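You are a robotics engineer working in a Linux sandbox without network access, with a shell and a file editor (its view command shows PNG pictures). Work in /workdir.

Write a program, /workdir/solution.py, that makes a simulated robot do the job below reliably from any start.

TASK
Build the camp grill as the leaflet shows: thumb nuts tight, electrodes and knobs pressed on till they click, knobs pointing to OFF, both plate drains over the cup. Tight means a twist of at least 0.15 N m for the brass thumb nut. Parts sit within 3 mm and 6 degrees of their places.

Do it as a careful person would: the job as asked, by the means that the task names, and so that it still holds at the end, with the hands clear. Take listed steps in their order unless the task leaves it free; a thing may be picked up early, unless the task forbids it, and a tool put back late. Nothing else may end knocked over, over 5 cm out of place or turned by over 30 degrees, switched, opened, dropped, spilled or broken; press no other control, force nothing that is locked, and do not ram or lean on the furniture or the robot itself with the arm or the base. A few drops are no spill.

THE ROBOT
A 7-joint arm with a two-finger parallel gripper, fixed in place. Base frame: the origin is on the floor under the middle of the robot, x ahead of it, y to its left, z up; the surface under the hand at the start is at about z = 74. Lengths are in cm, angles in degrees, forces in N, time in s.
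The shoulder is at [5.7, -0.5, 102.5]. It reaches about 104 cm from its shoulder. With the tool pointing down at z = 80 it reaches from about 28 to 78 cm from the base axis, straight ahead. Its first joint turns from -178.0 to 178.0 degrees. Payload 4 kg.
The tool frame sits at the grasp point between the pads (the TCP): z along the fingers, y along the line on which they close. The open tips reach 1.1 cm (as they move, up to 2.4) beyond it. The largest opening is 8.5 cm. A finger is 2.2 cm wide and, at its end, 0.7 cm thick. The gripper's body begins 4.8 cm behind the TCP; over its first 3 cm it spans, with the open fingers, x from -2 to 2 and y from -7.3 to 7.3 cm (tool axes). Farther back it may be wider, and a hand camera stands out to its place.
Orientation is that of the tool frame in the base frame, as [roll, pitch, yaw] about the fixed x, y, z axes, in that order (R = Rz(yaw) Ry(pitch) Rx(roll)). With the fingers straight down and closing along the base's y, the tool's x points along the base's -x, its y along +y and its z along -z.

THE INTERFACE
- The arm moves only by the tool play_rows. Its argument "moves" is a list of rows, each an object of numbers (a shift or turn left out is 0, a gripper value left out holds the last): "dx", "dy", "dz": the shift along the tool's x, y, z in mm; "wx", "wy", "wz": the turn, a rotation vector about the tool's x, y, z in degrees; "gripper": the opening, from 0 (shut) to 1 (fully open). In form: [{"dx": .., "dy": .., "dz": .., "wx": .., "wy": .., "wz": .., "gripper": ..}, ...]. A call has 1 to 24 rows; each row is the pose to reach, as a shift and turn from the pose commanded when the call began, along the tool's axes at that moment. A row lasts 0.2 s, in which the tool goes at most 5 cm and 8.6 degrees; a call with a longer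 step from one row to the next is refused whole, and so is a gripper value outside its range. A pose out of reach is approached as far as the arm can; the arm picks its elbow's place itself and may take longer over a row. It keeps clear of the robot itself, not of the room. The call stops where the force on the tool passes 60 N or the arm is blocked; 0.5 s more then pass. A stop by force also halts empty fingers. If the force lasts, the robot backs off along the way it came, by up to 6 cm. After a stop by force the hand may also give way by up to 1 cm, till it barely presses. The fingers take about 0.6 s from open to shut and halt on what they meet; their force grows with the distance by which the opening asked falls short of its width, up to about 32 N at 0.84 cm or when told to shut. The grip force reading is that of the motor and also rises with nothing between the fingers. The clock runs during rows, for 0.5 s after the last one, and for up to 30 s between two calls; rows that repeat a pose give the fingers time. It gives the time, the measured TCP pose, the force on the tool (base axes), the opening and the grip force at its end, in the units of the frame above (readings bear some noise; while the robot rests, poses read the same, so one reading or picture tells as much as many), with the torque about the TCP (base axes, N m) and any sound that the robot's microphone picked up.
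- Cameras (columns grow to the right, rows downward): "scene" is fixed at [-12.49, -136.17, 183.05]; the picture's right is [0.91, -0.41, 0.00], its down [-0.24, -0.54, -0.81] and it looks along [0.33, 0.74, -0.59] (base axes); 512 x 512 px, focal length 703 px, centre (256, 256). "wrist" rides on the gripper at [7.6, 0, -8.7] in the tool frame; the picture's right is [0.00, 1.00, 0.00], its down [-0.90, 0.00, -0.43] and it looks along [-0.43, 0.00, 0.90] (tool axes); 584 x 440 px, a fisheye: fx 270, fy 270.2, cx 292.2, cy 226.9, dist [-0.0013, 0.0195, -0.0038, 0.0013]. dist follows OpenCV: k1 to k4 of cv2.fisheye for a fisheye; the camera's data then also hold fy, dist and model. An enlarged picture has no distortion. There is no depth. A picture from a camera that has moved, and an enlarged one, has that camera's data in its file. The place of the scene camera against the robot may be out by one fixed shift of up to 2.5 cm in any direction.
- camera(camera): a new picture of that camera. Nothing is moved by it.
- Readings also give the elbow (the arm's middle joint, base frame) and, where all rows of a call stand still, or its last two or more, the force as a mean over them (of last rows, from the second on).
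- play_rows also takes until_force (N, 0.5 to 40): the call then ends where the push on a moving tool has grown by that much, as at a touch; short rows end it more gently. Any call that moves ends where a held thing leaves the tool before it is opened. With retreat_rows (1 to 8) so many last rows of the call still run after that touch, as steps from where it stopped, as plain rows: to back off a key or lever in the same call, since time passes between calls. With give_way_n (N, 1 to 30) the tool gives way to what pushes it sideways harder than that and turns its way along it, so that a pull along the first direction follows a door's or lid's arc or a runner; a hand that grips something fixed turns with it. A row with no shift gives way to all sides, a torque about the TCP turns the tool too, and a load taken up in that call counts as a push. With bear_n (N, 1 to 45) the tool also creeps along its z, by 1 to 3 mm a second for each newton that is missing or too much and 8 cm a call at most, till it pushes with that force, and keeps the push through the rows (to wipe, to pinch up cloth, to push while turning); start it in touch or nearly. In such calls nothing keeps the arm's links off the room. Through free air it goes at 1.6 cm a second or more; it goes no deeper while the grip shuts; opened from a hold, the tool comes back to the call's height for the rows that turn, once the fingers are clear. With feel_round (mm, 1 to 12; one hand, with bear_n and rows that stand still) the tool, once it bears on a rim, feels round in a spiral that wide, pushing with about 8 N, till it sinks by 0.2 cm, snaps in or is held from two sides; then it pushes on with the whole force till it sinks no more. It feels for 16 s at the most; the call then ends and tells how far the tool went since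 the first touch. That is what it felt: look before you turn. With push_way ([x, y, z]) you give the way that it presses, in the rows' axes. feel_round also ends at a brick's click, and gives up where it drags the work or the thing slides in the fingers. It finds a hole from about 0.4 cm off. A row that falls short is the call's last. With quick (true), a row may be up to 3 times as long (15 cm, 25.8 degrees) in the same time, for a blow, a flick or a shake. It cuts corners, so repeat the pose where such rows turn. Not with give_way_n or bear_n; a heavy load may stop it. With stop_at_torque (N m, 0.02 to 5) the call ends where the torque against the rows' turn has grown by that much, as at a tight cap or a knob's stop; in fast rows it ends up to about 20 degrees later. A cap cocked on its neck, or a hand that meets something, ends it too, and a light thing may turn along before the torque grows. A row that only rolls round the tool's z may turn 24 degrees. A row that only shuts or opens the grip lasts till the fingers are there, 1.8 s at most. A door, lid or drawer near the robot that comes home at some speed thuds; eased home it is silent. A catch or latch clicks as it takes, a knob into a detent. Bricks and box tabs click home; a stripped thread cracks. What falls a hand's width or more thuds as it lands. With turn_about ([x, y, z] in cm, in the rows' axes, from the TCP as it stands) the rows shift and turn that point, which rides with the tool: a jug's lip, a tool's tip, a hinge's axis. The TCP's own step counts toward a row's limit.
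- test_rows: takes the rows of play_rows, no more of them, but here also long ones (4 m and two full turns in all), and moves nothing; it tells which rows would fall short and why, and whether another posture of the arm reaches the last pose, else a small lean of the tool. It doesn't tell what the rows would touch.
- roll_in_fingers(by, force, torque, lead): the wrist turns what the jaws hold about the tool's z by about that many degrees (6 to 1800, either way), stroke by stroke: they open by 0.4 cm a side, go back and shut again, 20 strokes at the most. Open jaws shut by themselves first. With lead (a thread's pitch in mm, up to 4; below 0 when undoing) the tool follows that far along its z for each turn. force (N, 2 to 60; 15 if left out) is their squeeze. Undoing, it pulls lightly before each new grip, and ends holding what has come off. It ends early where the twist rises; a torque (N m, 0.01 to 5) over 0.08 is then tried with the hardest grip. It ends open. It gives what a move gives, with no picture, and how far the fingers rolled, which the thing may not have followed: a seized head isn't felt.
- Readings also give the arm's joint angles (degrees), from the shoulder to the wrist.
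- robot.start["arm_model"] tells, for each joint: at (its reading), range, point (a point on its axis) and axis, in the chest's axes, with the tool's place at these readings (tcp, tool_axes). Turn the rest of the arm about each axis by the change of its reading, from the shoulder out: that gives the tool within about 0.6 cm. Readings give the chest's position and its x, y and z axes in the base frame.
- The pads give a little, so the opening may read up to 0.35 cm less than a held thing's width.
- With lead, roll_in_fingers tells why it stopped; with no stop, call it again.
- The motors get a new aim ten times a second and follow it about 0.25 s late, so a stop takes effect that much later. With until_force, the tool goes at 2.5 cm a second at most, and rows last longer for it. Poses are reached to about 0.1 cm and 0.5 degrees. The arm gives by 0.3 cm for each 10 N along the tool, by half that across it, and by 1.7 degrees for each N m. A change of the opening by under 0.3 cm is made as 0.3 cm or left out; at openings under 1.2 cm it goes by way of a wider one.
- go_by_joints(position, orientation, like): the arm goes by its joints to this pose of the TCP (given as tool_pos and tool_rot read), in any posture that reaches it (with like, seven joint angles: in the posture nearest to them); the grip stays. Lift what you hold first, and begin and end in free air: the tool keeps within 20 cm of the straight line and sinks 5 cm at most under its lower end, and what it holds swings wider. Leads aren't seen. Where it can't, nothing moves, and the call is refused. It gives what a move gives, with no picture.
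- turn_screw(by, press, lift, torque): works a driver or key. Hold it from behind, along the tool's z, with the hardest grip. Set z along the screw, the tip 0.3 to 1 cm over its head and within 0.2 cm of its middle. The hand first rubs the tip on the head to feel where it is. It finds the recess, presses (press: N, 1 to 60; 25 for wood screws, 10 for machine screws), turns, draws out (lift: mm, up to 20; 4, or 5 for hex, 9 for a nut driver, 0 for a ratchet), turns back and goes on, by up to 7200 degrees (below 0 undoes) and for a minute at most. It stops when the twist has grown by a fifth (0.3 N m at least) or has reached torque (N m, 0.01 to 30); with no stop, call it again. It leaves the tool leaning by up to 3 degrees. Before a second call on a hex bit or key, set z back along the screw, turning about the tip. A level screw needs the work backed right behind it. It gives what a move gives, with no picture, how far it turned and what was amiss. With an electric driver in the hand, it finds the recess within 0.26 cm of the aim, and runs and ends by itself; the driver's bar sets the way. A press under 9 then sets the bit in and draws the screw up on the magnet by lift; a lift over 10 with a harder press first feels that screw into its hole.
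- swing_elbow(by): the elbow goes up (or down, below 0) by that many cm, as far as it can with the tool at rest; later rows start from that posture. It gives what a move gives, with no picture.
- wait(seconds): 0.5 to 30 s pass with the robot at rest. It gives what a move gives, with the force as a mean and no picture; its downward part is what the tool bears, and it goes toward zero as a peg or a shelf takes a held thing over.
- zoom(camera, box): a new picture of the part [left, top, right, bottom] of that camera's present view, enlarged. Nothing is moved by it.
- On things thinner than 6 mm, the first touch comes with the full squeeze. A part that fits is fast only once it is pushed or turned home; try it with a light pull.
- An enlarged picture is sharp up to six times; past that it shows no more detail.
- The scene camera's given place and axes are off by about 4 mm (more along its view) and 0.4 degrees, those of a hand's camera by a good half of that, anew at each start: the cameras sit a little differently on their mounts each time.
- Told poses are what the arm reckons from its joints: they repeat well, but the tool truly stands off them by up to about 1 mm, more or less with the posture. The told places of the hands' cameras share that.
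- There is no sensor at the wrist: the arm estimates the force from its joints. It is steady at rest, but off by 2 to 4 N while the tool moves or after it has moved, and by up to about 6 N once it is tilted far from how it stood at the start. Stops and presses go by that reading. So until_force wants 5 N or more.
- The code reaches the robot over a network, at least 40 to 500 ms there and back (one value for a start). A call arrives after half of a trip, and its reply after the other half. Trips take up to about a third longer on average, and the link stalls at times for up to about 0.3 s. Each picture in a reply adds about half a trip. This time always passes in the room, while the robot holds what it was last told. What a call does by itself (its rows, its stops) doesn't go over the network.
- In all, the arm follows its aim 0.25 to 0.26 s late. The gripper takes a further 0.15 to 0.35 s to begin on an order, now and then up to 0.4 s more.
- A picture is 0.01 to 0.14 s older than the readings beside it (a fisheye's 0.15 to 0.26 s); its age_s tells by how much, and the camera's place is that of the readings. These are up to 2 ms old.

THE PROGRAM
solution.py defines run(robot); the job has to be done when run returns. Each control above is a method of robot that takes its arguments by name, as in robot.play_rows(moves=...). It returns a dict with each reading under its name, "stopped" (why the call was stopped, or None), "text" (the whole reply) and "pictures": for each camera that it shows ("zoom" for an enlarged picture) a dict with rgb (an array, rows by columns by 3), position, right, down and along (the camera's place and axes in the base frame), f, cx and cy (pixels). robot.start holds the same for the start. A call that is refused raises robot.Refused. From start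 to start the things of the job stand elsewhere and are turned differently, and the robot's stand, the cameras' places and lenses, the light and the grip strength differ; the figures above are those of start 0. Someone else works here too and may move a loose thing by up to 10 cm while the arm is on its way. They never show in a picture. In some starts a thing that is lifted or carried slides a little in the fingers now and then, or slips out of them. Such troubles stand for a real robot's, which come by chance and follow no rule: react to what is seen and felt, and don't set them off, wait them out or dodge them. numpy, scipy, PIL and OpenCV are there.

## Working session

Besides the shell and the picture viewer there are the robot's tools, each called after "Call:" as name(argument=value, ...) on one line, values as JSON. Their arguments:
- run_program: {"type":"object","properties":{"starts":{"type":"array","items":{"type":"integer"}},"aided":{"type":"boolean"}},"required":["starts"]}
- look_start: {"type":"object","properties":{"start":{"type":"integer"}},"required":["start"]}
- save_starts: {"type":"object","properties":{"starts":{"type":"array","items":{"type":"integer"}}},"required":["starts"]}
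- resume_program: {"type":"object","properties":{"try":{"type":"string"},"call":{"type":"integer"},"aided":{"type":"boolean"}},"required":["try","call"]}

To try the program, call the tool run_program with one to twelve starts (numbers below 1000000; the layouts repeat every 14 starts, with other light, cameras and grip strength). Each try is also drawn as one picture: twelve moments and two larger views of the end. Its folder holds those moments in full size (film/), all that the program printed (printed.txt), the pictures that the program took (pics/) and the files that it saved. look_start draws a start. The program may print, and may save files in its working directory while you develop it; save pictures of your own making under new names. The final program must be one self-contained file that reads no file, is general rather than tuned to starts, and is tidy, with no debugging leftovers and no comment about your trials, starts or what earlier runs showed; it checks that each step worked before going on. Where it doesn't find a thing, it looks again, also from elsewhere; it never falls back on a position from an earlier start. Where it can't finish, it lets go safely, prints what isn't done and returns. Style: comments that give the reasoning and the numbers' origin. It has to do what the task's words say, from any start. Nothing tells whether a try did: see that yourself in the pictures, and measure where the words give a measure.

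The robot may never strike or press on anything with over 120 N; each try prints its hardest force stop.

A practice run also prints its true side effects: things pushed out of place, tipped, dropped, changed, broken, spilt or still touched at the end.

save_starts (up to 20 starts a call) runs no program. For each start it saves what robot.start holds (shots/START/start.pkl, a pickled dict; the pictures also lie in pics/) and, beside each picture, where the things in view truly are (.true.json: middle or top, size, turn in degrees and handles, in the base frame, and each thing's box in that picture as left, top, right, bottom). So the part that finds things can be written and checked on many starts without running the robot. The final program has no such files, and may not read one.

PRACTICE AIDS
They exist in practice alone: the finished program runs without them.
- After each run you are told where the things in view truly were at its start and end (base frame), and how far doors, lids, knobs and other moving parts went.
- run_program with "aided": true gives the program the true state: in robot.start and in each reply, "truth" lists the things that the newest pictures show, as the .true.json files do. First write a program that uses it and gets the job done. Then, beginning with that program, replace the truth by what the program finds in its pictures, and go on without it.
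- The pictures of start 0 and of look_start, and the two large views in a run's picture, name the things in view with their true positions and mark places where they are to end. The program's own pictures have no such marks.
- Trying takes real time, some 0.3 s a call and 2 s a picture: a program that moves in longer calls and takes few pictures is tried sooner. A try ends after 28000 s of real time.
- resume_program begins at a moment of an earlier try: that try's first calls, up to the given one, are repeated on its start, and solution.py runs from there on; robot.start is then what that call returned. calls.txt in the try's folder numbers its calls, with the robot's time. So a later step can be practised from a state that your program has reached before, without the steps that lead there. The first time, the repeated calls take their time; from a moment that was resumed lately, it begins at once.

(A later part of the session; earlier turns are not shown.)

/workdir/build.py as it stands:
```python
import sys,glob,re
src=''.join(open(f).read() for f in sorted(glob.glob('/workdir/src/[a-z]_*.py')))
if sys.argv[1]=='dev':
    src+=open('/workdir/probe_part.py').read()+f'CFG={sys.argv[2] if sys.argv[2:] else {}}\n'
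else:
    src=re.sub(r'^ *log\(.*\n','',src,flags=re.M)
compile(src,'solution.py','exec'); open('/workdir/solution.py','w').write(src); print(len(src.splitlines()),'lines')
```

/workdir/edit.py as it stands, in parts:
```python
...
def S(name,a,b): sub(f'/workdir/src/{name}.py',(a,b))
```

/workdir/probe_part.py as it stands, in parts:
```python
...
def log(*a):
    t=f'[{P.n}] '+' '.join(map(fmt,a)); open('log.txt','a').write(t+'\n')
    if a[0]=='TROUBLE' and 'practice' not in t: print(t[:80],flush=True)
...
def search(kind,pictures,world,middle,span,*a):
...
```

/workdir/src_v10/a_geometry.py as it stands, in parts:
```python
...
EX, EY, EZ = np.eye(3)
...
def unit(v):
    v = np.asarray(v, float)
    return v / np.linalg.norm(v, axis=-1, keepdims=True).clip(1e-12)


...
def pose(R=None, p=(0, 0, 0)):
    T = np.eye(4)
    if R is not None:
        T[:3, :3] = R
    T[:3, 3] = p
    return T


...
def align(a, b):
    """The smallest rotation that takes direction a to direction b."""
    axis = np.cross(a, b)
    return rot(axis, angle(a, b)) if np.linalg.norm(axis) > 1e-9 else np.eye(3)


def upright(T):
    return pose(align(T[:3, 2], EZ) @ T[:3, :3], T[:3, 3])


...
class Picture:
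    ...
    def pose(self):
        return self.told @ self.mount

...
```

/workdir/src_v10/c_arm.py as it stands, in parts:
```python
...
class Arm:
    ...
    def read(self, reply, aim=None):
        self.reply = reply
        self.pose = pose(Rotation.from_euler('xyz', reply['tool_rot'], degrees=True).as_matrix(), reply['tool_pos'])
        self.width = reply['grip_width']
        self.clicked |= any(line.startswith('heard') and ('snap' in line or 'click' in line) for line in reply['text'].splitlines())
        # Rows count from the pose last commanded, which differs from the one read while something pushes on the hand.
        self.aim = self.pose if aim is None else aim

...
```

```bash
cd /workdir; grep -n "def holds" -A42 src/f_plans.py; sed -n 115,135p probe_part.py; grep -n "GRASPS" -B2 -A22 src/f_plans.py | sed -n 1,60p; grep -n "def steadied" -A22 src/*.py
```

```text
80:def holds(model, relief, kind, place, final=False, fallen=False):
81-    """For each grasp that works on a thing at this place: its cost there, and the twin of the pose that goes with it."""
82-    count, found = TWINS.get(kind, 1), {}
83-    # A guard has 4 degrees of play in its rack and its clips; leaning it by 3 lets the arm reach 2 cm further.
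84-    place, leans = (upright(place), (0, -3, 3)) if kind in GUARDS and angle(place[:3, 2], EZ) < 8 else (place, (0,))
85-    twins = [(place @ pose(rot(EZ, 360 * k / count) @ rot(EX, lean)), abs(lean)) for k in range(count) for lean in leans]
86-    for index, grasp in enumerate(GRASPS[kind]):
87-        for T, extra in twins if grasp.final or not final else ():
88-            tool = T @ grasp.pose
89-            roll = abs(angle(tool[:3, 1], EZ) - 90)
90-            if tool[2, 2] < 0.1 and relief.room(backed(tool), grasp.gap) is not None if fallen else roll < grasp.roll + 7.5 and tool[2, 2] < -0.5:
91-                cost = grasp.cost / 2 + extra + effort(model, relief, tool, grasp.gap) + fallen * roll / 15
92-                if cost < found.get(index, (np.inf,))[0]:
93-                    found[index] = cost, T
94-    return found
95-
96-
97-def bare_spots(world, model, relief, thing):
98-    """Four places in easy reach with room for the fingers, preferably where the table was seen to be free of unlisted things."""
99-    reach, spots = np.linalg.norm((world.bare - model.column)[:, :2], axis=1), []
100-    disc = np.concatenate([circle(0, 0, 0.1, r) for r in np.arange(0, min(thing.shape.radius, 3.5) + 3, 1.5)])
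101-    for spot in world.bare[np.argsort(np.abs(reach - 56) + 0.15 * np.linalg.norm(world.bare - thing.middle, axis=1) + 10 * ~world.plain)]:
102-        if len(spots) < 4 and all(np.linalg.norm(spot - other) > 9 for other in spots) and relief.above(spot + disc, 1.6) > 0:
103-            spots.append(spot)
104-    return spots
105-
106-
107-def fits_in(relief, kind, T, margin=0.8):
108-    return relief.above(apply(T, thing_cloud(kind)), margin) > -0.2
109-
110-
111-def resting_places(world, model, relief, thing):
112-    """Where a thing may be set down on its way, to be taken afresh: on the table, or an electrode in the block."""
113-    rest = LYING if thing.kind == 'electrode' else flat_pose(0, 0, -thing.shape.corners[:, 2].min())
114-    spots = [] if thing.kind in GUARDS else bare_spots(world, model, relief, thing)
115-    places = [flat_pose(*spot, heading(spot - model.column) + yaw) @ rest for spot in spots for yaw in range(0, 360, 45)]
116-    # Slanting pads reach a little below the electrode's shoulder, so it is left to sink the last bit by itself.
117-    holes = [(stand.pose @ flat_pose(x, 0, BLOCK_TOP + 0.5), stand) for stand in world.all('block') for x in (-BLOCK_HOLE_X, BLOCK_HOLE_X)]
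118-    return [(T, None) for T in places if fits_in(relief, thing.kind, T, 1.6)] + \
119-        [(T, stand) for T, stand in holes if thing.kind == 'electrode' and relief.above(T[None, :3, 3], 0.4) > 0]
120-
121-
122-def plan(world, model, thing, goal):
    _inspect(self,thing)
    if first and 'O' in chance: BIAS[id(thing)]=1; self.bias=RNG.choice([-1,1])*RNG.uniform(1.5,2.6)
    elif first: BIAS[id(thing)]=1
Scout.inspect=inspect
_close=Job.close_on
def close_on(self,thing,grasp,*a):
    b=getattr(self,'bias',0); self.bias=0; self.blind=bool(b)
    if b: thing.pose=thing.pose@flat_pose(b,0,0); log('BIAS',b)
    _close(self,thing,grasp,*a)
Job.close_on=close_on
_weigh=Job.weigh_up; PROUD=dict(SEATING)
def weigh_up(self,picture,*a):
    before=self.in_hand; _weigh(self,picture,*a); k=self.held.kind; SEATING[k]=PROUD[k]
    if getattr(self,'blind',0) and 'B' in CFG.get(START,CFG.get('*'))[1]:
        d=(self.in_hand-before)[:3,3]; self.in_hand=shifted(self.in_hand,-d*(1,0,1)); SEATING[k]=(2.0,3.0)
Job.weigh_up=weigh_up
34-
35-# Grasps that are not `final` cannot set the part into the grill; they serve to fetch it from afar or to turn it.
36:GRASPS = {
37-    'burner': [Grasp((0, y, 0), way, lean, 1.8, lowest, cost + (y < -1) * 2 + (way < 0) * 2, roll=roll) for y in (-0.9, -3) for way in (90, -90)
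38-               for lean in (0, -12, 12, -25, 25) for roll, lowest, cost in ((0, -0.65, 0), (0, -0.4, 1), (-6, -0.4, 1), (6, -0.4, 1))],
39-    'nut': [Grasp((0, 0, 1.5), 0, 0, 2.15, 0.95)] + [Grasp((0, 0, 1.3), 0, lean, 2.15, 0.3, final=False) for lean in (-15, 15, 30, 42, 54)],
40-    # Lying, the electrode is taken from over its pin, so that the hand is still above it once it stands.
41-    'electrode': [Grasp((0, y, 0.65), -90 * np.sign(lean), lean, 1.3, 0.12, cost - abs(lean) / 10, LYING)
42-                  for lean, y, cost in ((-40, 1.2, 1), (-35, 1.25, 1.5), (50, 1.05, 1), (57, 1.05, 1.5))] +
43-                 [Grasp((0, 0.85, 0.65), way, lean, 1.3, 0.15, 0, LYING, False) for way in (90, -90) for lean in (0, -15, 15, 30, 42)] +
44-                 [Grasp((0, 0, 1.0), 0, lean, 1.3, 0.3) for lean in (0, 12, 24)] +
45-                 [Grasp((0, 0.85, 0.65), way, 0, 1.3, 0.35, 0, LYING, False, roll) for way in (90, -90) for roll in (-10, 10)],
46-    'tent': [Grasp((0, y, 0.7), 90, lean, 4.82, lowest, abs(y) / 2 + cost, slack=slack) for y in (0, -1.6, 1.6) for lean in (0, -12, 15, 30)
47-             for lowest, slack, cost in ((0.15, 1.0, 0), (0.4, 0.6, 4))],
48-    'knob': [Grasp((0, -0.1, 2.3), way, lean, 1.14, 1.78, final=abs(lean) < 20) for way in (90, -90) for lean in (0, 15, 30)] +
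49-            [Grasp((0, 0, 0.6), way, lean, 3.82, 0.15, 2, final=False) for way in range(0, 360, 45) for lean in (0, 20, 35, 48)],
50-    'cup': [Grasp((0, 0, 3.0), 90, lean, 5.6, 2.3) for lean in (0, 12)] +
51-           [Grasp((0, 0, 2.5), way, lean, width, 1.5, 1, final=False) for way, width in ((90, 5.6), (0, 3.8)) for lean in (0, 20, 35, 48)],
52-    'flat plate': plate_grasps(1), 'ribbed plate': plate_grasps(-1),
53-    'back guard': guard_grasps(), 'side guard': guard_grasps(),
54-    # First the rack's outer cheeks, with the pads' tips stopping short of the guard behind; then the inner ones, for when it is empty.
55-    'rack': [Grasp((x, y, 1.4), 90, lean, 1.6, 0.15) for x in (-4, 4) for lean, y in ((30, -5.15), (42, -5.3))] +
56-            [Grasp((x, y, 1.5), 90, lean, 1.6, 0.8, final=False) for x in (-4, 4) for y in (-1.75, 1.75) for lean in (0, 15, 30, 42)],
57-    'cradle': [Grasp((0, y, 1.05), 0, lean, 0.8, 0.68) for y in (-3, 3) for lean in (0, 15, 30)],  # by the middle of a cross bar
58-    'block': [Grasp((0, 0, 1.2), 0, lean, 4.0, 0.4) for lean in (0, 15, 30)],
--
84-    place, leans = (upright(place), (0, -3, 3)) if kind in GUARDS and angle(place[:3, 2], EZ) < 8 else (place, (0,))
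85-    twins = [(place @ pose(rot(EZ, 360 * k / count) @ rot(EX, lean)), abs(lean)) for k in range(count) for lean in leans]
86:    for index, grasp in enumerate(GRASPS[kind]):
87-        for T, extra in twins if grasp.final or not final else ():
88-            tool = T @ grasp.pose
89-            roll = abs(angle(tool[:3, 1], EZ) - 90)
90-            if tool[2, 2] < 0.1 and relief.room(backed(tool), grasp.gap) is not None if fallen else roll < grasp.roll + 7.5 and tool[2, 2] < -0.5:
91-                cost = grasp.cost / 2 + extra + effort(model, relief, tool, grasp.gap) + fallen * roll / 15
92-                if cost < found.get(index, (np.inf,))[0]:
93-                    found[index] = cost, T
94-    return found
95-
96-
97-def bare_spots(world, model, relief, thing):
98-    """Four places in easy reach with room for the fingers, preferably where the table was seen to be free of unlisted things."""
99-    reach, spots = np.linalg.norm((world.bare - model.column)[:, :2], axis=1), []
100-    disc = np.concatenate([circle(0, 0, 0.1, r) for r in np.arange(0, min(thing.shape.radius, 3.5) + 3, 1.5)])
101-    for spot in world.bare[np.argsort(np.abs(reach - 56) + 0.15 * np.linalg.norm(world.bare - thing.middle, axis=1) + 10 * ~world.plain)]:
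102-        if len(spots) < 4 and all(np.linalg.norm(spot - other) > 9 for other in spots) and relief.above(spot + disc, 1.6) > 0:
103-            spots.append(spot)
104-    return spots
105-
106-
107-def fits_in(relief, kind, T, margin=0.8):
108-    return relief.above(apply(T, thing_cloud(kind)), margin) > -0.2
--
127-    def joined(so_far, taken, set_down, base):
128-        cost, i = min(((taken[i][0] + set_down[i][0] + 6, i) for i in taken if i in set_down), default=(np.inf, None))
129:        return so_far[0] + cost, [] if i is None else so_far[1] + [Move(GRASPS[thing.kind][i], taken[i][1], set_down[i][1], base)]
130-
131-    def cheapest(chains):
132-        return min(chains, key=lambda chain: chain[0])
133-
134-    best = joined((0, []), here, there, world.box)
src/h_fallen.py:44:def steadied(thing):
src/h_fallen.py-45-    """A small part's tilt is seen only to some 6 degrees; so one that is that near to a way of resting is taken to rest so."""
src/h_fallen.py-46-    T = thing.pose
src/h_fallen.py-47-    for axis, tilt, _, _ in RESTS[thing.kind] if thing.shape.radius < 4 else ():
src/h_fallen.py-48-        own = T[:3, :3] @ axis
src/h_fallen.py-49-        if 0 < abs(angle(own, EZ) - tilt) < 8:
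src/h_fallen.py-50-            T = turned(T, rot(np.cross(own, EZ), angle(own, EZ) - tilt), thing.middle)
src/h_fallen.py-51-    # An electrode is round, so any side of it may be taken for its top.
src/h_fallen.py-52-    return T @ flat_pose(0, 0, 0, heading(T[2]) + 90) if thing.kind == 'electrode' else T
src/h_fallen.py-53-
src/h_fallen.py-54-
src/h_fallen.py-55-def pinches(relief, thing, in_reach):
src/h_fallen.py-56-    """Each way to take a part as it lies, as (cost, pinch), with the pads as far onto it as there is room for."""
src/h_fallen.py-57-    # Rubber pads still hold a round part when they stop an eighth of its width short of its middle.
src/h_fallen.py-58-    fits = sorted(itertools.product((0.9, 0.6, 0.3, 0.1, -0.12), (0, -0.5, 0.5), (0.9, 0.5)), key=lambda x: 2 * abs(x[1]) - 3 * x[0] - 3 * x[2])
src/h_fallen.py-59-
src/h_fallen.py-60-    def clear(pinch):
src/h_fallen.py-61-        tool, points = thing.pose @ pinch.pose, np.r_[finger_cloud(pinch.gap), WRIST_CLOUD]
src/h_fallen.py-62-        return relief.above(apply(tool, finger_cloud(round(pinch.width, 1))), 0.0) > 0.03 and \
src/h_fallen.py-63-            all(relief.room(T, pinch.gap) is not None for T in (tool, backed(tool))) and \
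src/h_fallen.py-64-            all(thing.shape.gap(apply(pinch.pose, points - back * EZ)).min() > 0.12 for back in np.linspace(0, RUN_UP, 4))
src/h_fallen.py-65-
src/h_fallen.py-66-    for (point, axis, width, extra), side in itertools.product(PINCHES.get(thing.kind, ()), (-1, 1)):
```

```bash
cd /workdir; grep -n "upright(" src/*.py | cut -c1-170; sed -n 1,112p probe_part.py | cut -c1-190; grep -n "def freedom" -A10 src/*.py | cut -c1-170
```

```text
src/a_geometry.py:98:def upright(T):
src/f_plans.py:84:    place, leans = (upright(place), (0, -3, 3)) if kind in GUARDS and angle(place[:3, 2], EZ) < 8 else (place, (0,))
src/f_plans.py:162:                all(any(model.ease(shifted(T @ inv(rack.pose) @ upright(guard.pose) @ half @ grasp.pose, HOVER * EZ)) > 0
src/i_job.py:591:            out = apply(inv(upright(end)) @ guard.pose, 8 * EZ)[1]


# ---- dev harness
import pickle, traceback, time
class Proxy:
    def __init__(s,r): s.r=r; s.n=0; s.start=r.start; s.Refused=r.Refused; s.truth=[]
    def __getattr__(s,k):
        f=getattr(s.r,k)
        def g(**a):
            s.n+=1; r=f(**a); s.truth=r.get('truth') or s.truth
            if k not in('zoom','camera'): open('replies.txt','a').write(f"[{s.n}] {k} {len(a.get('moves',()))} { {x:y for x,y in a.items() if x not in ('moves','position','like','orientation
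            return r
        return g
P=None
def fmt(x):
    if isinstance(x,(float,np.floating)): return f'{x:.2f}'
    if isinstance(x,(tuple,list,np.ndarray)): return '('+' '.join(fmt(y) for y in x)+')'
    return str(x)
def log(*a):
    t=f'[{P.n}] '+' '.join(map(fmt,a)); open('log.txt','a').write(t+'\n')
    if a[0]=='TROUBLE' and 'practice' not in t: print(t[:80],flush=True)
def line(r):
    extra=[l[:110].replace('the force on the tool changed by as much as was asked; the commanded pose now lies on the row','F') for l in r['text'].split('\n') if not l.split(':')[0] in ('clo
    return ' '.join(map(fmt,(r['clock'],r['tool_pos'],r['tool_rot'],'F',r['ft_force'],'T',r['ft_torque'],'w',r['grip_width'],'J',np.round(r['joint angles']).astype(int),extra)))
def brief(arm):
    r=arm.reply; return ' '.join(map(fmt,('t',r['clock'],'z',r['tool_pos'][2],'F',r['ft_force'],'Tz',r['ft_torque'][2],'w',r['grip_width'],'heard'*('heard' in r['text']),'S'*bool(r['stopped'
_fit=fit; LAST={}; INSIDE=[]
def fit(shape,T,pictures,*a,**k):
    r=_fit(shape,T,pictures,*a,**k)
    if len(pictures)<3 and not INSIDE and all(p.dist is None for p in pictures):
        name=[n for n,s in SHAPES.items() if s is shape]
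        for p in pictures:
            LAST[P.n]=LAST.get(P.n,0)+1
            if LAST[P.n]>8: continue
            im=(255*(p.rgb/255.)**.7).astype(np.uint8)[...,::-1].copy(); e=Edges(shape,r[0],p,0,5000,k.get('keep'))
            for (u,v),s in zip(e.pixels,e.support()): cv2.circle(im,(int(u*16),int(v*16)),12,(0,255,0) if s>.4 else (255,0,255),-1,cv2.LINE_AA,4)
            cv2.imwrite(f'o{P.n:04d}_{LAST[P.n]}_{(name+["x"])[0].replace(" ","")}.jpg',im)
    return r
_locate=Scout.locate
def locate(self,thing,T,pictures,freedom,pivot=None,*a,**k):
    r=_locate(self,thing,T,pictures,freedom,pivot,*a,**k)
    names={id(s):n for n,s in SHAPES.items()}
    pickle.dump((P.n,thing.kind,T,freedom,pivot,r,self.arm.pose,self.arm.width,[(p.told,p.mount,[(names.get(id(s)),B,g) for s,B,g in p.blockers]) for p in pictures]),open('fits.pkl','ab'))
    return r
Scout.locate=locate
import sys,os,re
START=int(re.findall(r'start(\d+)',os.getcwd())[-1]); RNG=np.random.default_rng(START); ARMED=[False]
_search=search
def search(kind,pictures,world,middle,span,*a):
    t0=time.process_time(); f=_search(kind,pictures,world,middle,span,*a); ims=[]
    for p in pictures:
        im=(255*(p.rgb/255.)**.7).astype(np.uint8)[...,::-1].copy()
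        if f:
            e=Edges(SHAPES[kind],f[0][1].pose,p,0,5000)
            for (u,v),s in zip(e.pixels,e.support()): cv2.circle(im,(int(u*16),int(v*16)),12,(0,255,0) if s>.4 else (255,0,255),-1,cv2.LINE_AA,4)
        ims.append(cv2.resize(im,None,fx=440/im.shape[0],fy=440/im.shape[0]))
    im=np.concatenate(ims,1); cv2.putText(im,f"{P.n} {kind} {f[0][0] if f else 0:.2f}",(5,25),0,.8,(0,255,255),2); cv2.imwrite(f's{P.n:04d}_{"wide" if span>2 else "close"}.jpg',im)
    pickle.dump((P.n,kind,middle,span,a,[(t.kind,t.pose,t.placed) for t in world.things],world.level,world.wood,world.table,world.bare,world.plain,
        [dict(jpg=cv2.imencode('.jpg',p.rgb,[1,97])[1],told=p.told,mount=p.mount,focal=p.focal,centre=p.centre,hand=p.blockers[0][1]) for p in pictures],[(s,t.pose) for s,t in f],P.truth),op
    tr=[(np.round(t['centre'],1),t.get('tilt')) for t in P.truth if kind.split()[0] in t['name'] and np.linalg.norm(np.subtract(t['centre'],middle)[:2])<span+8]
    log('  truth',tr,'cpu',time.process_time()-t0)
    return f
_follow=Arm.follow
def follow(self,path,speed=1.0,opening=None,strict=True):
    if ARMED[0] and speed==0.5 and self.holding:
        ARMED[0]=False; k=int(RNG.integers(1,len(path)-1)); _follow(self,path[:k+1],speed)
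        w=self.width; self.holding=0.0; b=path[min(k+3,len(path)-1)]; a=self.aim
        self.play([between(a,b,t) for t in (.25,.5,.75,1)],w+0.8); self.grip(0)
        log('DROP',k,len(path),self.pose[:3,3]); raise Trouble('practice drop')
    _follow(self,path,speed,opening,strict)
Arm.follow=follow
_sits=Job.sits
def sits(self,thing,local):
    r=_sits(self,thing,local); box=[t for t in P.truth if 'fire box' in t['name']]
    if box:
        B=flat_pose(*box[0]['centre'],box[0]['yaw'])
        log('  TRUE',[(t['name'][:4],apply(inv(B),t['centre'])[:2],t['tilt']) for t in P.truth if thing.kind.split()[0] in t['name'] and np.linalg.norm(t['centre']-thing.middle)<3],'meant',(
    return r
Job.sits=sits
_run=run; ALL=list(STEPS)
def tolerant(robot,chance):
    job=Job(robot); job.survey()
    for step,places in STEPS.items():
        places=list(places); digit=str(2+ALL.index(step))
        while places:
            ARMED[0]=digit in chance; log('==',step,len(places))
            try: job.persist(dict(places),job.fill_one,places)
            except (Trouble,robot.Refused) as e:
                print('GAVE UP',step,e); log('GAVE UP',step,str(e)); job.attempt(job.free_hand); break
            except Exception:
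                traceback.print_exc(); log('CRASH',traceback.format_exc()); job.attempt(job.free_hand); break
    for kind in job.homes: job.persist((),job.put_back,kind)
    for kind in ('cradle','block') if 'P' in chance else ():
        s=job.world.all(kind)[0]; home=s.pose; relief=job.world.relief(s)
        away=[shifted(home,5*towards(a))@flat_pose(0,0,0,t) for a in range(0,360,30) for t in (25,-25,0)]
        away=[T for T in away if fits_in(relief,kind,T) and job.world.on_table(apply(T,s.shape.corners),-1).all()]
        for T in away[:1]+[home]:
            job.homes[kind]=T; log('PUT',kind,(T-s.pose)[:2,3]); job.persist((),job.put_back,kind); log('  ended',(T-s.pose)[:2,3],rotvec(T@inv(s.pose))[2])
    job.rise(12)
def run(robot):
    global P,TRIES
    globals()['print']=lambda *a,**k: None if a[0]=='Done:' else __import__('builtins').print(*a,**k)
    P=Proxy(robot); t0=time.time(); only,chance=CFG.get(START,CFG.get('*',((),'')))
    for i,k in list(enumerate(STEPS)):
        if only and str(i+2) not in only: del STEPS[k]
    if only: TRIES=4
    try: tolerant(P,chance) if only else _run(P)
    except Exception: traceback.print_exc()
    print('calls',P.n,'real',round(time.time()-t0),'cpu',round(time.process_time()))
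_inspect=Scout.inspect; BIAS={}
def inspect(self,thing):
    chance=CFG.get(START,CFG.get('*',((),'')))[1]
src/d_finder.py:230:    def freedom(self, shift, turn):
src/d_finder.py-231-        """How it may be off while it rests: burners also slope and roll a little; guards lean 3 degrees, and slide in their slots."""
src/d_finder.py-232-        own = {'burner': [(0, 0, 0.06, 0, 0, 0), (0, 0, 0, 2, 0, 0), (0, 0, 0, 0, 4, 0)],
src/d_finder.py-233-               'guard': [(0, -0.21, 0, 3, 0, 0), (0.6, 0, 0, 0, 0, 0)]}.get(self.kind.split()[-1], np.zeros((0, 6)))
src/d_finder.py-234-        return np.r_[on_table(shift, turn), in_axes(self.pose, own)]
src/d_finder.py-235-
src/d_finder.py-236-
src/d_finder.py-237-def in_axes(T, twists):
src/d_finder.py-238-    return (np.reshape(twists, (-1, 2, 3)) @ T[:3, :3].T).reshape(-1, 6)
src/d_finder.py-239-
src/d_finder.py-240-
```

```bash
cd /workdir; cat > e.py <<'EOF'
from edit import *
S('a_geometry', '''def upright(T):
    return pose(align(T[:3, 2], EZ) @ T[:3, :3], T[:3, 3])
''', '''def upright(T):
    """A pose turned about its own x axis till its y axis is level: how parallel jaws stand up a sheet that leans."""
    x, y = T[:3, 0], unit(np.cross(EZ, T[:3, 0]))
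    return pose(np.c_[x, y, np.cross(x, y)], T[:3, 3])
''')
EOF
PYTHONPATH=.:$PYTHONPATH python3 e.py; grep -n "align(" src/*.py | cut -c1-140; grep -n "^def unit" -A3 src/a_geometry.py; python3 build.py dev "{23:('89','OB'),'*':('','')}"
```

```text
src/a_geometry.py:92:def align(a, b):
src/c_arm.py:29:        lean = align(-EZ, R[:, 2])
src/g_search.py:151:    turns = np.array([align(EZ, up) @ rot(EZ, spin) for up in sphere(170) for spin in np.arange(0, 360 / TWINS.get(kind,
26:def unit(v):
27-    v = np.asarray(v, float)
28-    return v / np.linalg.norm(v, axis=-1, keepdims=True).clip(1e-12)
29-
2757 lines
```

Call:
run_program(starts=[23], aided=true)

```text
start 23: the program ran to its end; ended at 688 s after 352 calls; force stops 0; side effects: none; picture: runs/054_start23/film.png
truly, at the start (base frame, cm): green fire box middle [51.6, 3.4, 77.7], turned -90.0 degrees; burner tube middle [41.6, 33.2, 75.5], turned 155.0 degrees; heat tent middle [40.2, -18.4, 75.1], turned -89.0 degrees; flat cooking plate middle [64.0, 29.8, 75.3], turned -87.0 degrees; burner tube middle [46.1, 31.0, 75.5], turned 155.0 degrees; heat tent middle [39.9, -28.8, 75.1], turned -148.0 degrees; ribbed cooking plate middle [58.0, -25.2, 75.3], turned -88.0 degrees; side wind guard middle [56.1, 58.1, 78.6], turned 14.0 degrees; side wind guard middle [56.9, 54.7, 78.6], turned 14.0 degrees; back wind guard middle [57.8, 51.4, 78.6], turned 14.0 degrees; drip cup middle [38.5, 56.0, 75.8], turned 136.0 degrees; brass thumb nut middle [59.4, -43.8, 75.0], turned -77.0 degrees; spark electrode middle [73.6, -8.9, 74.6], turned -173.0 degrees; grey gas knob middle [41.3, -45.6, 75.4], turned -25.0 degrees; brass thumb nut middle [70.8, -15.9, 75.0], turned 67.0 degrees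; spark electrode middle [34.4, -5.8, 74.6], turned 28.0 degrees
truly, at the end (base frame, cm): green fire box middle [51.6, 3.4, 77.7], turned -90.0 degrees; burner tube middle [41.6, 33.2, 75.5], turned 155.0 degrees; heat tent middle [40.2, -18.4, 75.1], turned -89.0 degrees; flat cooking plate middle [53.5, 11.1, 82.1], turned -90.0 degrees; burner tube middle [46.1, 31.0, 75.5], turned 155.0 degrees; heat tent middle [39.9, -28.8, 75.1], turned -148.0 degrees; ribbed cooking plate middle [53.5, -4.4, 82.1], turned -90.0 degrees; side wind guard middle [54.1, -12.8, 82.0], turned -180.0 degrees; side wind guard middle [54.0, 19.5, 82.0], turned 0.0 degrees; back wind guard middle [63.7, 3.4, 82.0], turned 90.0 degrees; drip cup middle [38.5, 56.0, 75.8], turned 136.0 degrees; brass thumb nut middle [59.4, -43.8, 75.0], turned -77.0 degrees; spark electrode middle [73.6, -8.9, 74.6], turned -173.0 degrees; grey gas knob middle [41.3, -45.6, 75.4], turned -25.0 degrees; brass thumb nut middle [70.8, -15.9, 75.0], turned 67.0 degrees; spark electrode middle [34.4, -5.8, 74.6], turned 28.0 degrees
[92] TROUBLE the back guard has not stayed in its place t 192.80 z 92.07 F (0.10
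[123] TROUBLE the back guard has not stayed in its place t 258.60 z 92.20 F (-0.
[267] TROUBLE the side guard has not stayed in its place t 531.60 z 92.18 F (-0.
[304] TROUBLE it slipped out of the fingers t 600.20 z 86.38 F (-0.40 -1.70 0.90
calls 352 real 1252 cpu 87
```

```bash
cd /workdir; sed -n '/== wind/,$p' runs/054_start23/log.txt | grep -E "check|TROUBLE|examine|take|landed|in hand" | cut -c1-150 | head -50; rm -rf src_v11; cp -r src src_v11; python3 build.py final; python3 lint.py; cp solution.py final_v11.py; awk 'length>146' solution.py | cut -c1-60
```

```text
[68] take back guard (1) (45.33 71.89 83.28 -7.81 -12.80 -31.40) -> (1.95 57.69 86.68 14.99 -0.51 88.05)
[82] in hand (2.10 0.03 0.55) (0.00 -0.14 0.04) 0.85 0.00
[86] landed 1.53 (-0.01 -0.05) t 185.60 z 88.18 F (-0.50 -2.00 1.70) Tz 0.06 w 0.27  S
[92] check back guard (-0.13 0.13 -0.19) (-2.30 -1.30 0.87) 0.46 0.11
[92] TROUBLE the back guard has not stayed in its place t 192.80 z 92.07 F (0.10 -2.40 1.30) Tz 0.11 w 8.50  
[100] examine back guard 0.51 (63.50 4.99 81.12) (-0.15 1.59 -0.91) tilt 24.07
[100] take fallen back guard Grasp 0.30 (5.67 57.73 86.55 -5.96 -0.04 -95.28) -> (0.53 57.66 86.70 30.00 -0.28 89.47) tilt 0.00
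[113] in hand (-0.11 0.02 0.00) (-0.02 -0.18 0.09) 0.87 0.00
[117] landed 1.54 (0.06 -0.10) t 251.40 z 88.22 F (-1.30 -2.40 3.30) Tz -0.24 w 0.27  S
[123] check back guard (0.41 0.15 0.01) (-0.14 -6.08 -0.09) 0.50 0.16
[123] TROUBLE the back guard has not stayed in its place t 258.60 z 92.20 F (-0.40 -3.30 2.50) Tz 0.02 w 8.46  
[131] examine back guard 0.51 (63.57 4.90 81.12) (-0.08 1.50 -0.91) tilt 23.81
[131] take fallen back guard Grasp 0.30 (5.60 57.78 86.54 -6.26 -0.18 -95.80) -> (0.53 57.66 86.70 30.00 -0.28 89.47) tilt 0.00
[144] in hand (0.00 0.02 0.00) (-0.00 0.01 0.03) 0.86 0.00
[147] landed 0.07 (0.03 0.03) t 316.60 z 86.65 F (-0.70 -2.70 3.10) Tz 0.05 w 0.27  S
[153] check back guard (0.06 -0.03 0.05) (-3.87 0.06 0.03) 0.78 0.88
[162] check back guard (0.06 -0.16 0.05) (0.17 0.14 0.08) 0.91 0.90
[162] take side guard (2) (49.86 75.77 83.28 -8.80 -12.15 144.08) -> (-14.33 51.14 86.68 -3.71 14.53 14.33)
[177] in hand (-1.38 0.02 -0.10) (0.01 -2.47 0.01) 0.62 0.00
[183] landed 1.93 (-0.01 0.00) t 383.80 z 88.56 F (-0.80 -0.70 0.70) Tz -0.06 w 0.27  S
[186] in hand (-1.93 0.00 0.42) (-0.12 -1.45 -0.00) 0.75 0.00
[189] landed 1.98 (0.08 -0.01) t 394.60 z 88.66 F (-0.20 -0.50 2.10) Tz -0.04 w 0.27  S
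[192] in hand (-2.11 -0.00 0.43) (0.06 -0.45 -0.05) 0.78 0.00
[195] landed 1.91 (0.02 0.05) t 405.40 z 88.61 F (-0.50 -1.90 1.00) Tz 0.16 w 0.27  S
[198] in hand (-2.18 -0.01 0.41) (0.10 -1.11 0.03) 0.78 0.00
[201] landed 1.90 (0.01 -0.00) t 416.40 z 88.60 F (-0.60 -2.10 0.90) Tz 0.09 w 0.27  S
[204] in hand (-2.32 -0.00 0.33) (-0.03 -1.32 0.07) 0.77 0.00
[207] landed 1.92 (0.06 -0.00) t 427.10 z 88.62 F (-1.30 -1.50 1.50) Tz 0.08 w 0.27  S
[210] in hand (-2.47 0.00 0.31) (0.15 -0.62 0.05) 0.78 0.00
[213] landed 1.90 (0.03 0.00) t 437.80 z 88.64 F (-0.20 -1.10 2.40) Tz -0.20 w 0.27  S
[216] in hand (-2.53 0.00 0.30) (0.15 -0.32 -0.04) 0.80 0.00
[219] landed 1.82 (0.02 -0.07) t 448.70 z 88.53 F (-1.00 -1.30 1.30) Tz 0.05 w 0.27  S
[222] in hand (-2.56 0.01 0.26) (-0.12 -0.78 -0.01) 0.77 0.00
[225] landed 1.89 (0.04 -0.03) t 459.60 z 88.59 F (0.50 -1.20 1.30) Tz -0.07 w 0.27  S
[228] in hand (-2.63 0.00 0.20) (0.01 -0.52 0.02) 0.76 0.00
[231] landed 1.94 (0.06 -0.01) t 470.90 z 88.65 F (-0.90 -2.00 2.20) Tz -0.06 w 0.27  S
[234] in hand (-2.68 -0.01 0.13) (-0.13 -0.42 -0.04) 0.79 0.00
[237] landed 1.91 (0.01 -0.04) t 481.70 z 88.63 F (0.20 -1.60 1.20) Tz 0.03 w 0.27  S
[240] in hand (-2.76 -0.01 0.15) (0.03 -0.87 0.05) 0.79 0.00
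[243] landed 1.87 (0.04 -0.03) t 492.40 z 88.60 F (-1.20 -1.70 2.50) Tz 0.10 w 0.27  S
[246] in hand (-2.86 -0.01 0.10) (0.03 -0.46 0.03) 0.79 0.00
[249] landed 1.88 (0.02 0.01) t 502.90 z 88.62 F (-1.20 -0.80 1.50) Tz 0.02 w 0.27  S
[252] in hand (-2.91 0.02 0.07) (-0.00 -0.56 -0.09) 0.81 0.00
[255] landed 1.86 (0.05 -0.00) t 513.80 z 88.60 F (-0.90 -1.10 0.80) Tz 0.01 w 0.27  S
[258] in hand (-3.24 -0.00 -0.10) (0.03 2.33 0.04) 0.68 0.00
[261] landed 1.52 (0.04 -0.01) t 524.70 z 88.22 F (-0.90 -1.60 2.50) Tz 0.29 w 0.27  S
[267] check side guard (0.29 0.28 -0.16) (0.04 -2.20 -0.05) 0.54 0.07
[267] TROUBLE the side guard has not stayed in its place t 531.60 z 92.18 F (-0.30 -1.50 0.80) Tz -0.16 w 8.46  
[275] examine side guard 0.34 (53.13 -12.72 81.03) (-0.97 -0.06 -1.00) tilt 41.50
[275] take fallen side guard Grasp 0.30 (-14.78 49.73 86.42 -3.27 11.02 14.99) -> (-15.63 46.98 86.70 8.08 -28.89 15.63) tilt 0.00
2597 lines
unused top []
unread attrs set()
unused local lambda 1779 ['tool']
undefined []
max len 146 over 140: 32 over 150: 0
1250 """Finely spaced poses from start to goal: up, round the robot and down, as low and as direct as is clear.
1300 walls = [((-s * 7.4, 0.6, 1.9), 90, 0), ((s * 7.4, 0.6, 1.9), 90, 6)] + [((0, 9.35, 1.9), 0, 10)] * (s > 0)  # ribs run up to the back wall
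1816 """What it costs to slide the guard through each of these places; all is allowed at some price, since it has to start where it lies."""
2496 back = -0.8 * start[:3, 1] * (stand.kind == 'rack')  # the fingers come down short of the guard, which leans
2542 """Carries out an action on parts of these kinds; after a mishap it frees the hand, looks again and starts afresh."""
```

```bash
cd /workdir; cat > gl.py <<'EOF'
import glob,re
for f in sorted(glob.glob('runs/0[3-5]*/log.txt')):
    L=open(f).read().splitlines(); kind=None
    for i,l in enumerate(L):
        m=re.search(r'take (fallen )?(\w+ ?\w*?) (\(|Grasp|Pinch)',l)
        if m: kind=m.group(2)
        m=re.search(r'landed (-?[\d.]+)',l)
        if m and kind and 'guard' in kind and 0.3<float(m.group(1))<1.75:
            nxt=[x for x in L[i+1:i+8] if re.search('check|TROUBLE|landed',x)]
            print(f[5:-8],kind,m.group(1),'|',' / '.join(re.sub(r'^\[\d+\] ','',x)[:62] for x in nxt[:2]))
EOF
python3 gl.py | cut -c1-180 | tail -60
```

```text
033_start16 back guard 0.32 | check back guard (0.10 -0.02 0.09) (-4.51 0.13 0.00) 0.77
034_start21 back guard 0.37 | check back guard (0.02 -0.08 -0.12) (-4.05 0.14 -0.01) 0.79
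034_start21 side guard 0.48 | check side guard (-0.07 -0.01 -0.01) (0.07 0.35 0.14) 0.79
044_start21 back guard 1.01 | check back guard (0.06 -0.18 0.05) (-0.41 0.16 -0.03) 0.89
044_start21 side guard 0.52 | check side guard (-0.05 -0.16 0.06) (0.45 0.39 0.07) 0.79
045_start68 side guard 1.64 | landed -0.02 (-0.03 0.01) t 1127.50 z 86.66 F (0.50 -0.80 -0.9 / check side guard (0.13 -0.03 0.06) (1.57 0.00 0.00) 0.86
045_start70 side guard 0.73 | check side guard (-0.21 -0.06 -0.04) (-3.75 0.18 -0.19) 0.86 / check side guard (-0.12 0.03 0.05) (1.33 -0.18 -0.16) 0.87
045_start71 side guard 0.82 | check side guard (0.05 0.14 0.08) (0.51 -0.50 0.54) 0.77
045_start74 side guard 0.69 | check side guard (-0.02 -0.02 -0.03) (-3.13 0.18 -0.06) 0.84 / check side guard (0.04 0.01 0.03) (-3.39 -0.09 -0.04) 0.82
046_start82 side guard 0.39 | check side guard (-0.08 -0.02 0.03) (-2.43 0.12 0.37) 0.80
046_start84 side guard 1.59 | check side guard (-0.06 0.07 0.01) (1.04 -0.12 -0.25) 0.87
046_start85 side guard 0.55 | check side guard (-0.07 -0.09 0.03) (0.85 0.10 -0.49) 0.84
046_start89 back guard 0.65 | check back guard (0.11 0.14 -0.01) (0.64 -0.02 -0.13) 0.84
049_start91 side guard 1.04 | check side guard (-0.17 -0.05 0.01) (-2.88 0.64 0.01) 0.69 / check side guard (-0.05 -0.03 0.05) (1.49 0.21 0.04) 0.78
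049_start93 side guard 1.73 | landed 0.03 (0.07 0.03) t 1286.30 z 86.65 F (1.80 1.90 1.80) T / check side guard (-0.00 -0.24 0.10) (-0.04 0.22 -0.11) 0.84
049_start98 back guard 0.59 | check back guard (0.10 -0.02 0.24) (-4.84 0.18 0.08) 0.84 / check back guard (0.13 -0.11 0.28) (0.11 -0.07 0.11) 0.87
052_start16 back guard 1.05 | check back guard (-0.08 0.01 0.11) (-0.71 0.28 0.13) 0.89 0.82
052_start16 side guard 1.72 | landed 1.58 (0.02 -0.01) t 585.30 z 88.34 F (-1.90 -0.40 -0.10 / check side guard (-0.01 0.25 0.47) (0.55 0.31 -0.14) 0.57 0.24
052_start16 side guard 1.58 | check side guard (-0.01 0.25 0.47) (0.55 0.31 -0.14) 0.57 0.24 / TROUBLE the side guard has not stayed in its place t 592.60 z 
052_start20 back guard 0.39 | check back guard (1.60 -1.07 -1.35) (-3.97 -25.24 -1.93) 0.65 
052_start22 back guard 1.22 | check back guard (1.61 0.69 -0.45) (1.60 -21.55 -1.07) 0.59 0.
052_start22 side guard 1.63 | landed 1.56 (0.06 0.03) t 488.50 z 88.27 F (0.50 -0.70 -0.20)  / check side guard (-1.77 0.79 -0.65) (1.43 21.94 0.37) 0.46 0.1
052_start22 side guard 1.56 | check side guard (-1.77 0.79 -0.65) (1.43 21.94 0.37) 0.46 0.1 / TROUBLE the side guard has not stayed in its place t 497.30 z 
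052_start24 back guard 1.65 | landed 1.66 (0.03 -0.06) t 289.60 z 88.02 F (-1.50 -1.40 0.10)
052_start24 back guard 1.66 | landed 2.26 (0.01 -0.01) t 299.70 z 88.62 F (-1.60 1.20 -0.50)
053_start18 side guard 1.67 | landed 1.67 (-0.08 0.02) t 862.00 z 88.33 F (1.20 0.00 0.70) T
053_start18 side guard 1.67 | landed 2.04 (-0.05 0.04) t 873.20 z 88.59 F (-0.60 0.70 0.80) 
053_start20 back guard 0.34 | check back guard (-0.03 0.06 -0.40) (-0.01 0.96 -0.16) 0.45 0. / TROUBLE the back guard has not stayed in its place t 231.20 z 
053_start20 back guard 1.65 | check back guard (-0.05 0.15 0.14) (-0.00 0.09 -0.08) 0.89 0.8
053_start23 back guard 1.38 | check back guard (0.73 -0.10 0.69) (-0.72 -4.39 -0.11) 0.72 0. / TROUBLE the back guard has not stayed in its place t 480.60 z 
053_start23 back guard 1.07 | check back guard (0.57 -0.07 0.78) (-0.63 -4.13 -0.19) 0.65 0. / TROUBLE the back guard has not stayed in its place t 530.10 z 
053_start23 back guard 1.03 | check back guard (0.62 -0.09 0.79) (-0.30 -4.20 -0.28) 0.64 0. / TROUBLE the back guard has not stayed in its place t 578.90 z 
054_start23 back guard 1.53 | check back guard (-0.13 0.13 -0.19) (-2.30 -1.30 0.87) 0.46 0. / TROUBLE the back guard has not stayed in its place t 192.80 z 
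054_start23 back guard 1.54 | check back guard (0.41 0.15 0.01) (-0.14 -6.08 -0.09) 0.50 0.1 / TROUBLE the back guard has not stayed in its place t 258.60 z 
054_start23 side guard 1.52 | check side guard (0.29 0.28 -0.16) (0.04 -2.20 -0.05) 0.54 0.0 / TROUBLE the side guard has not stayed in its place t 531.60 z 
```

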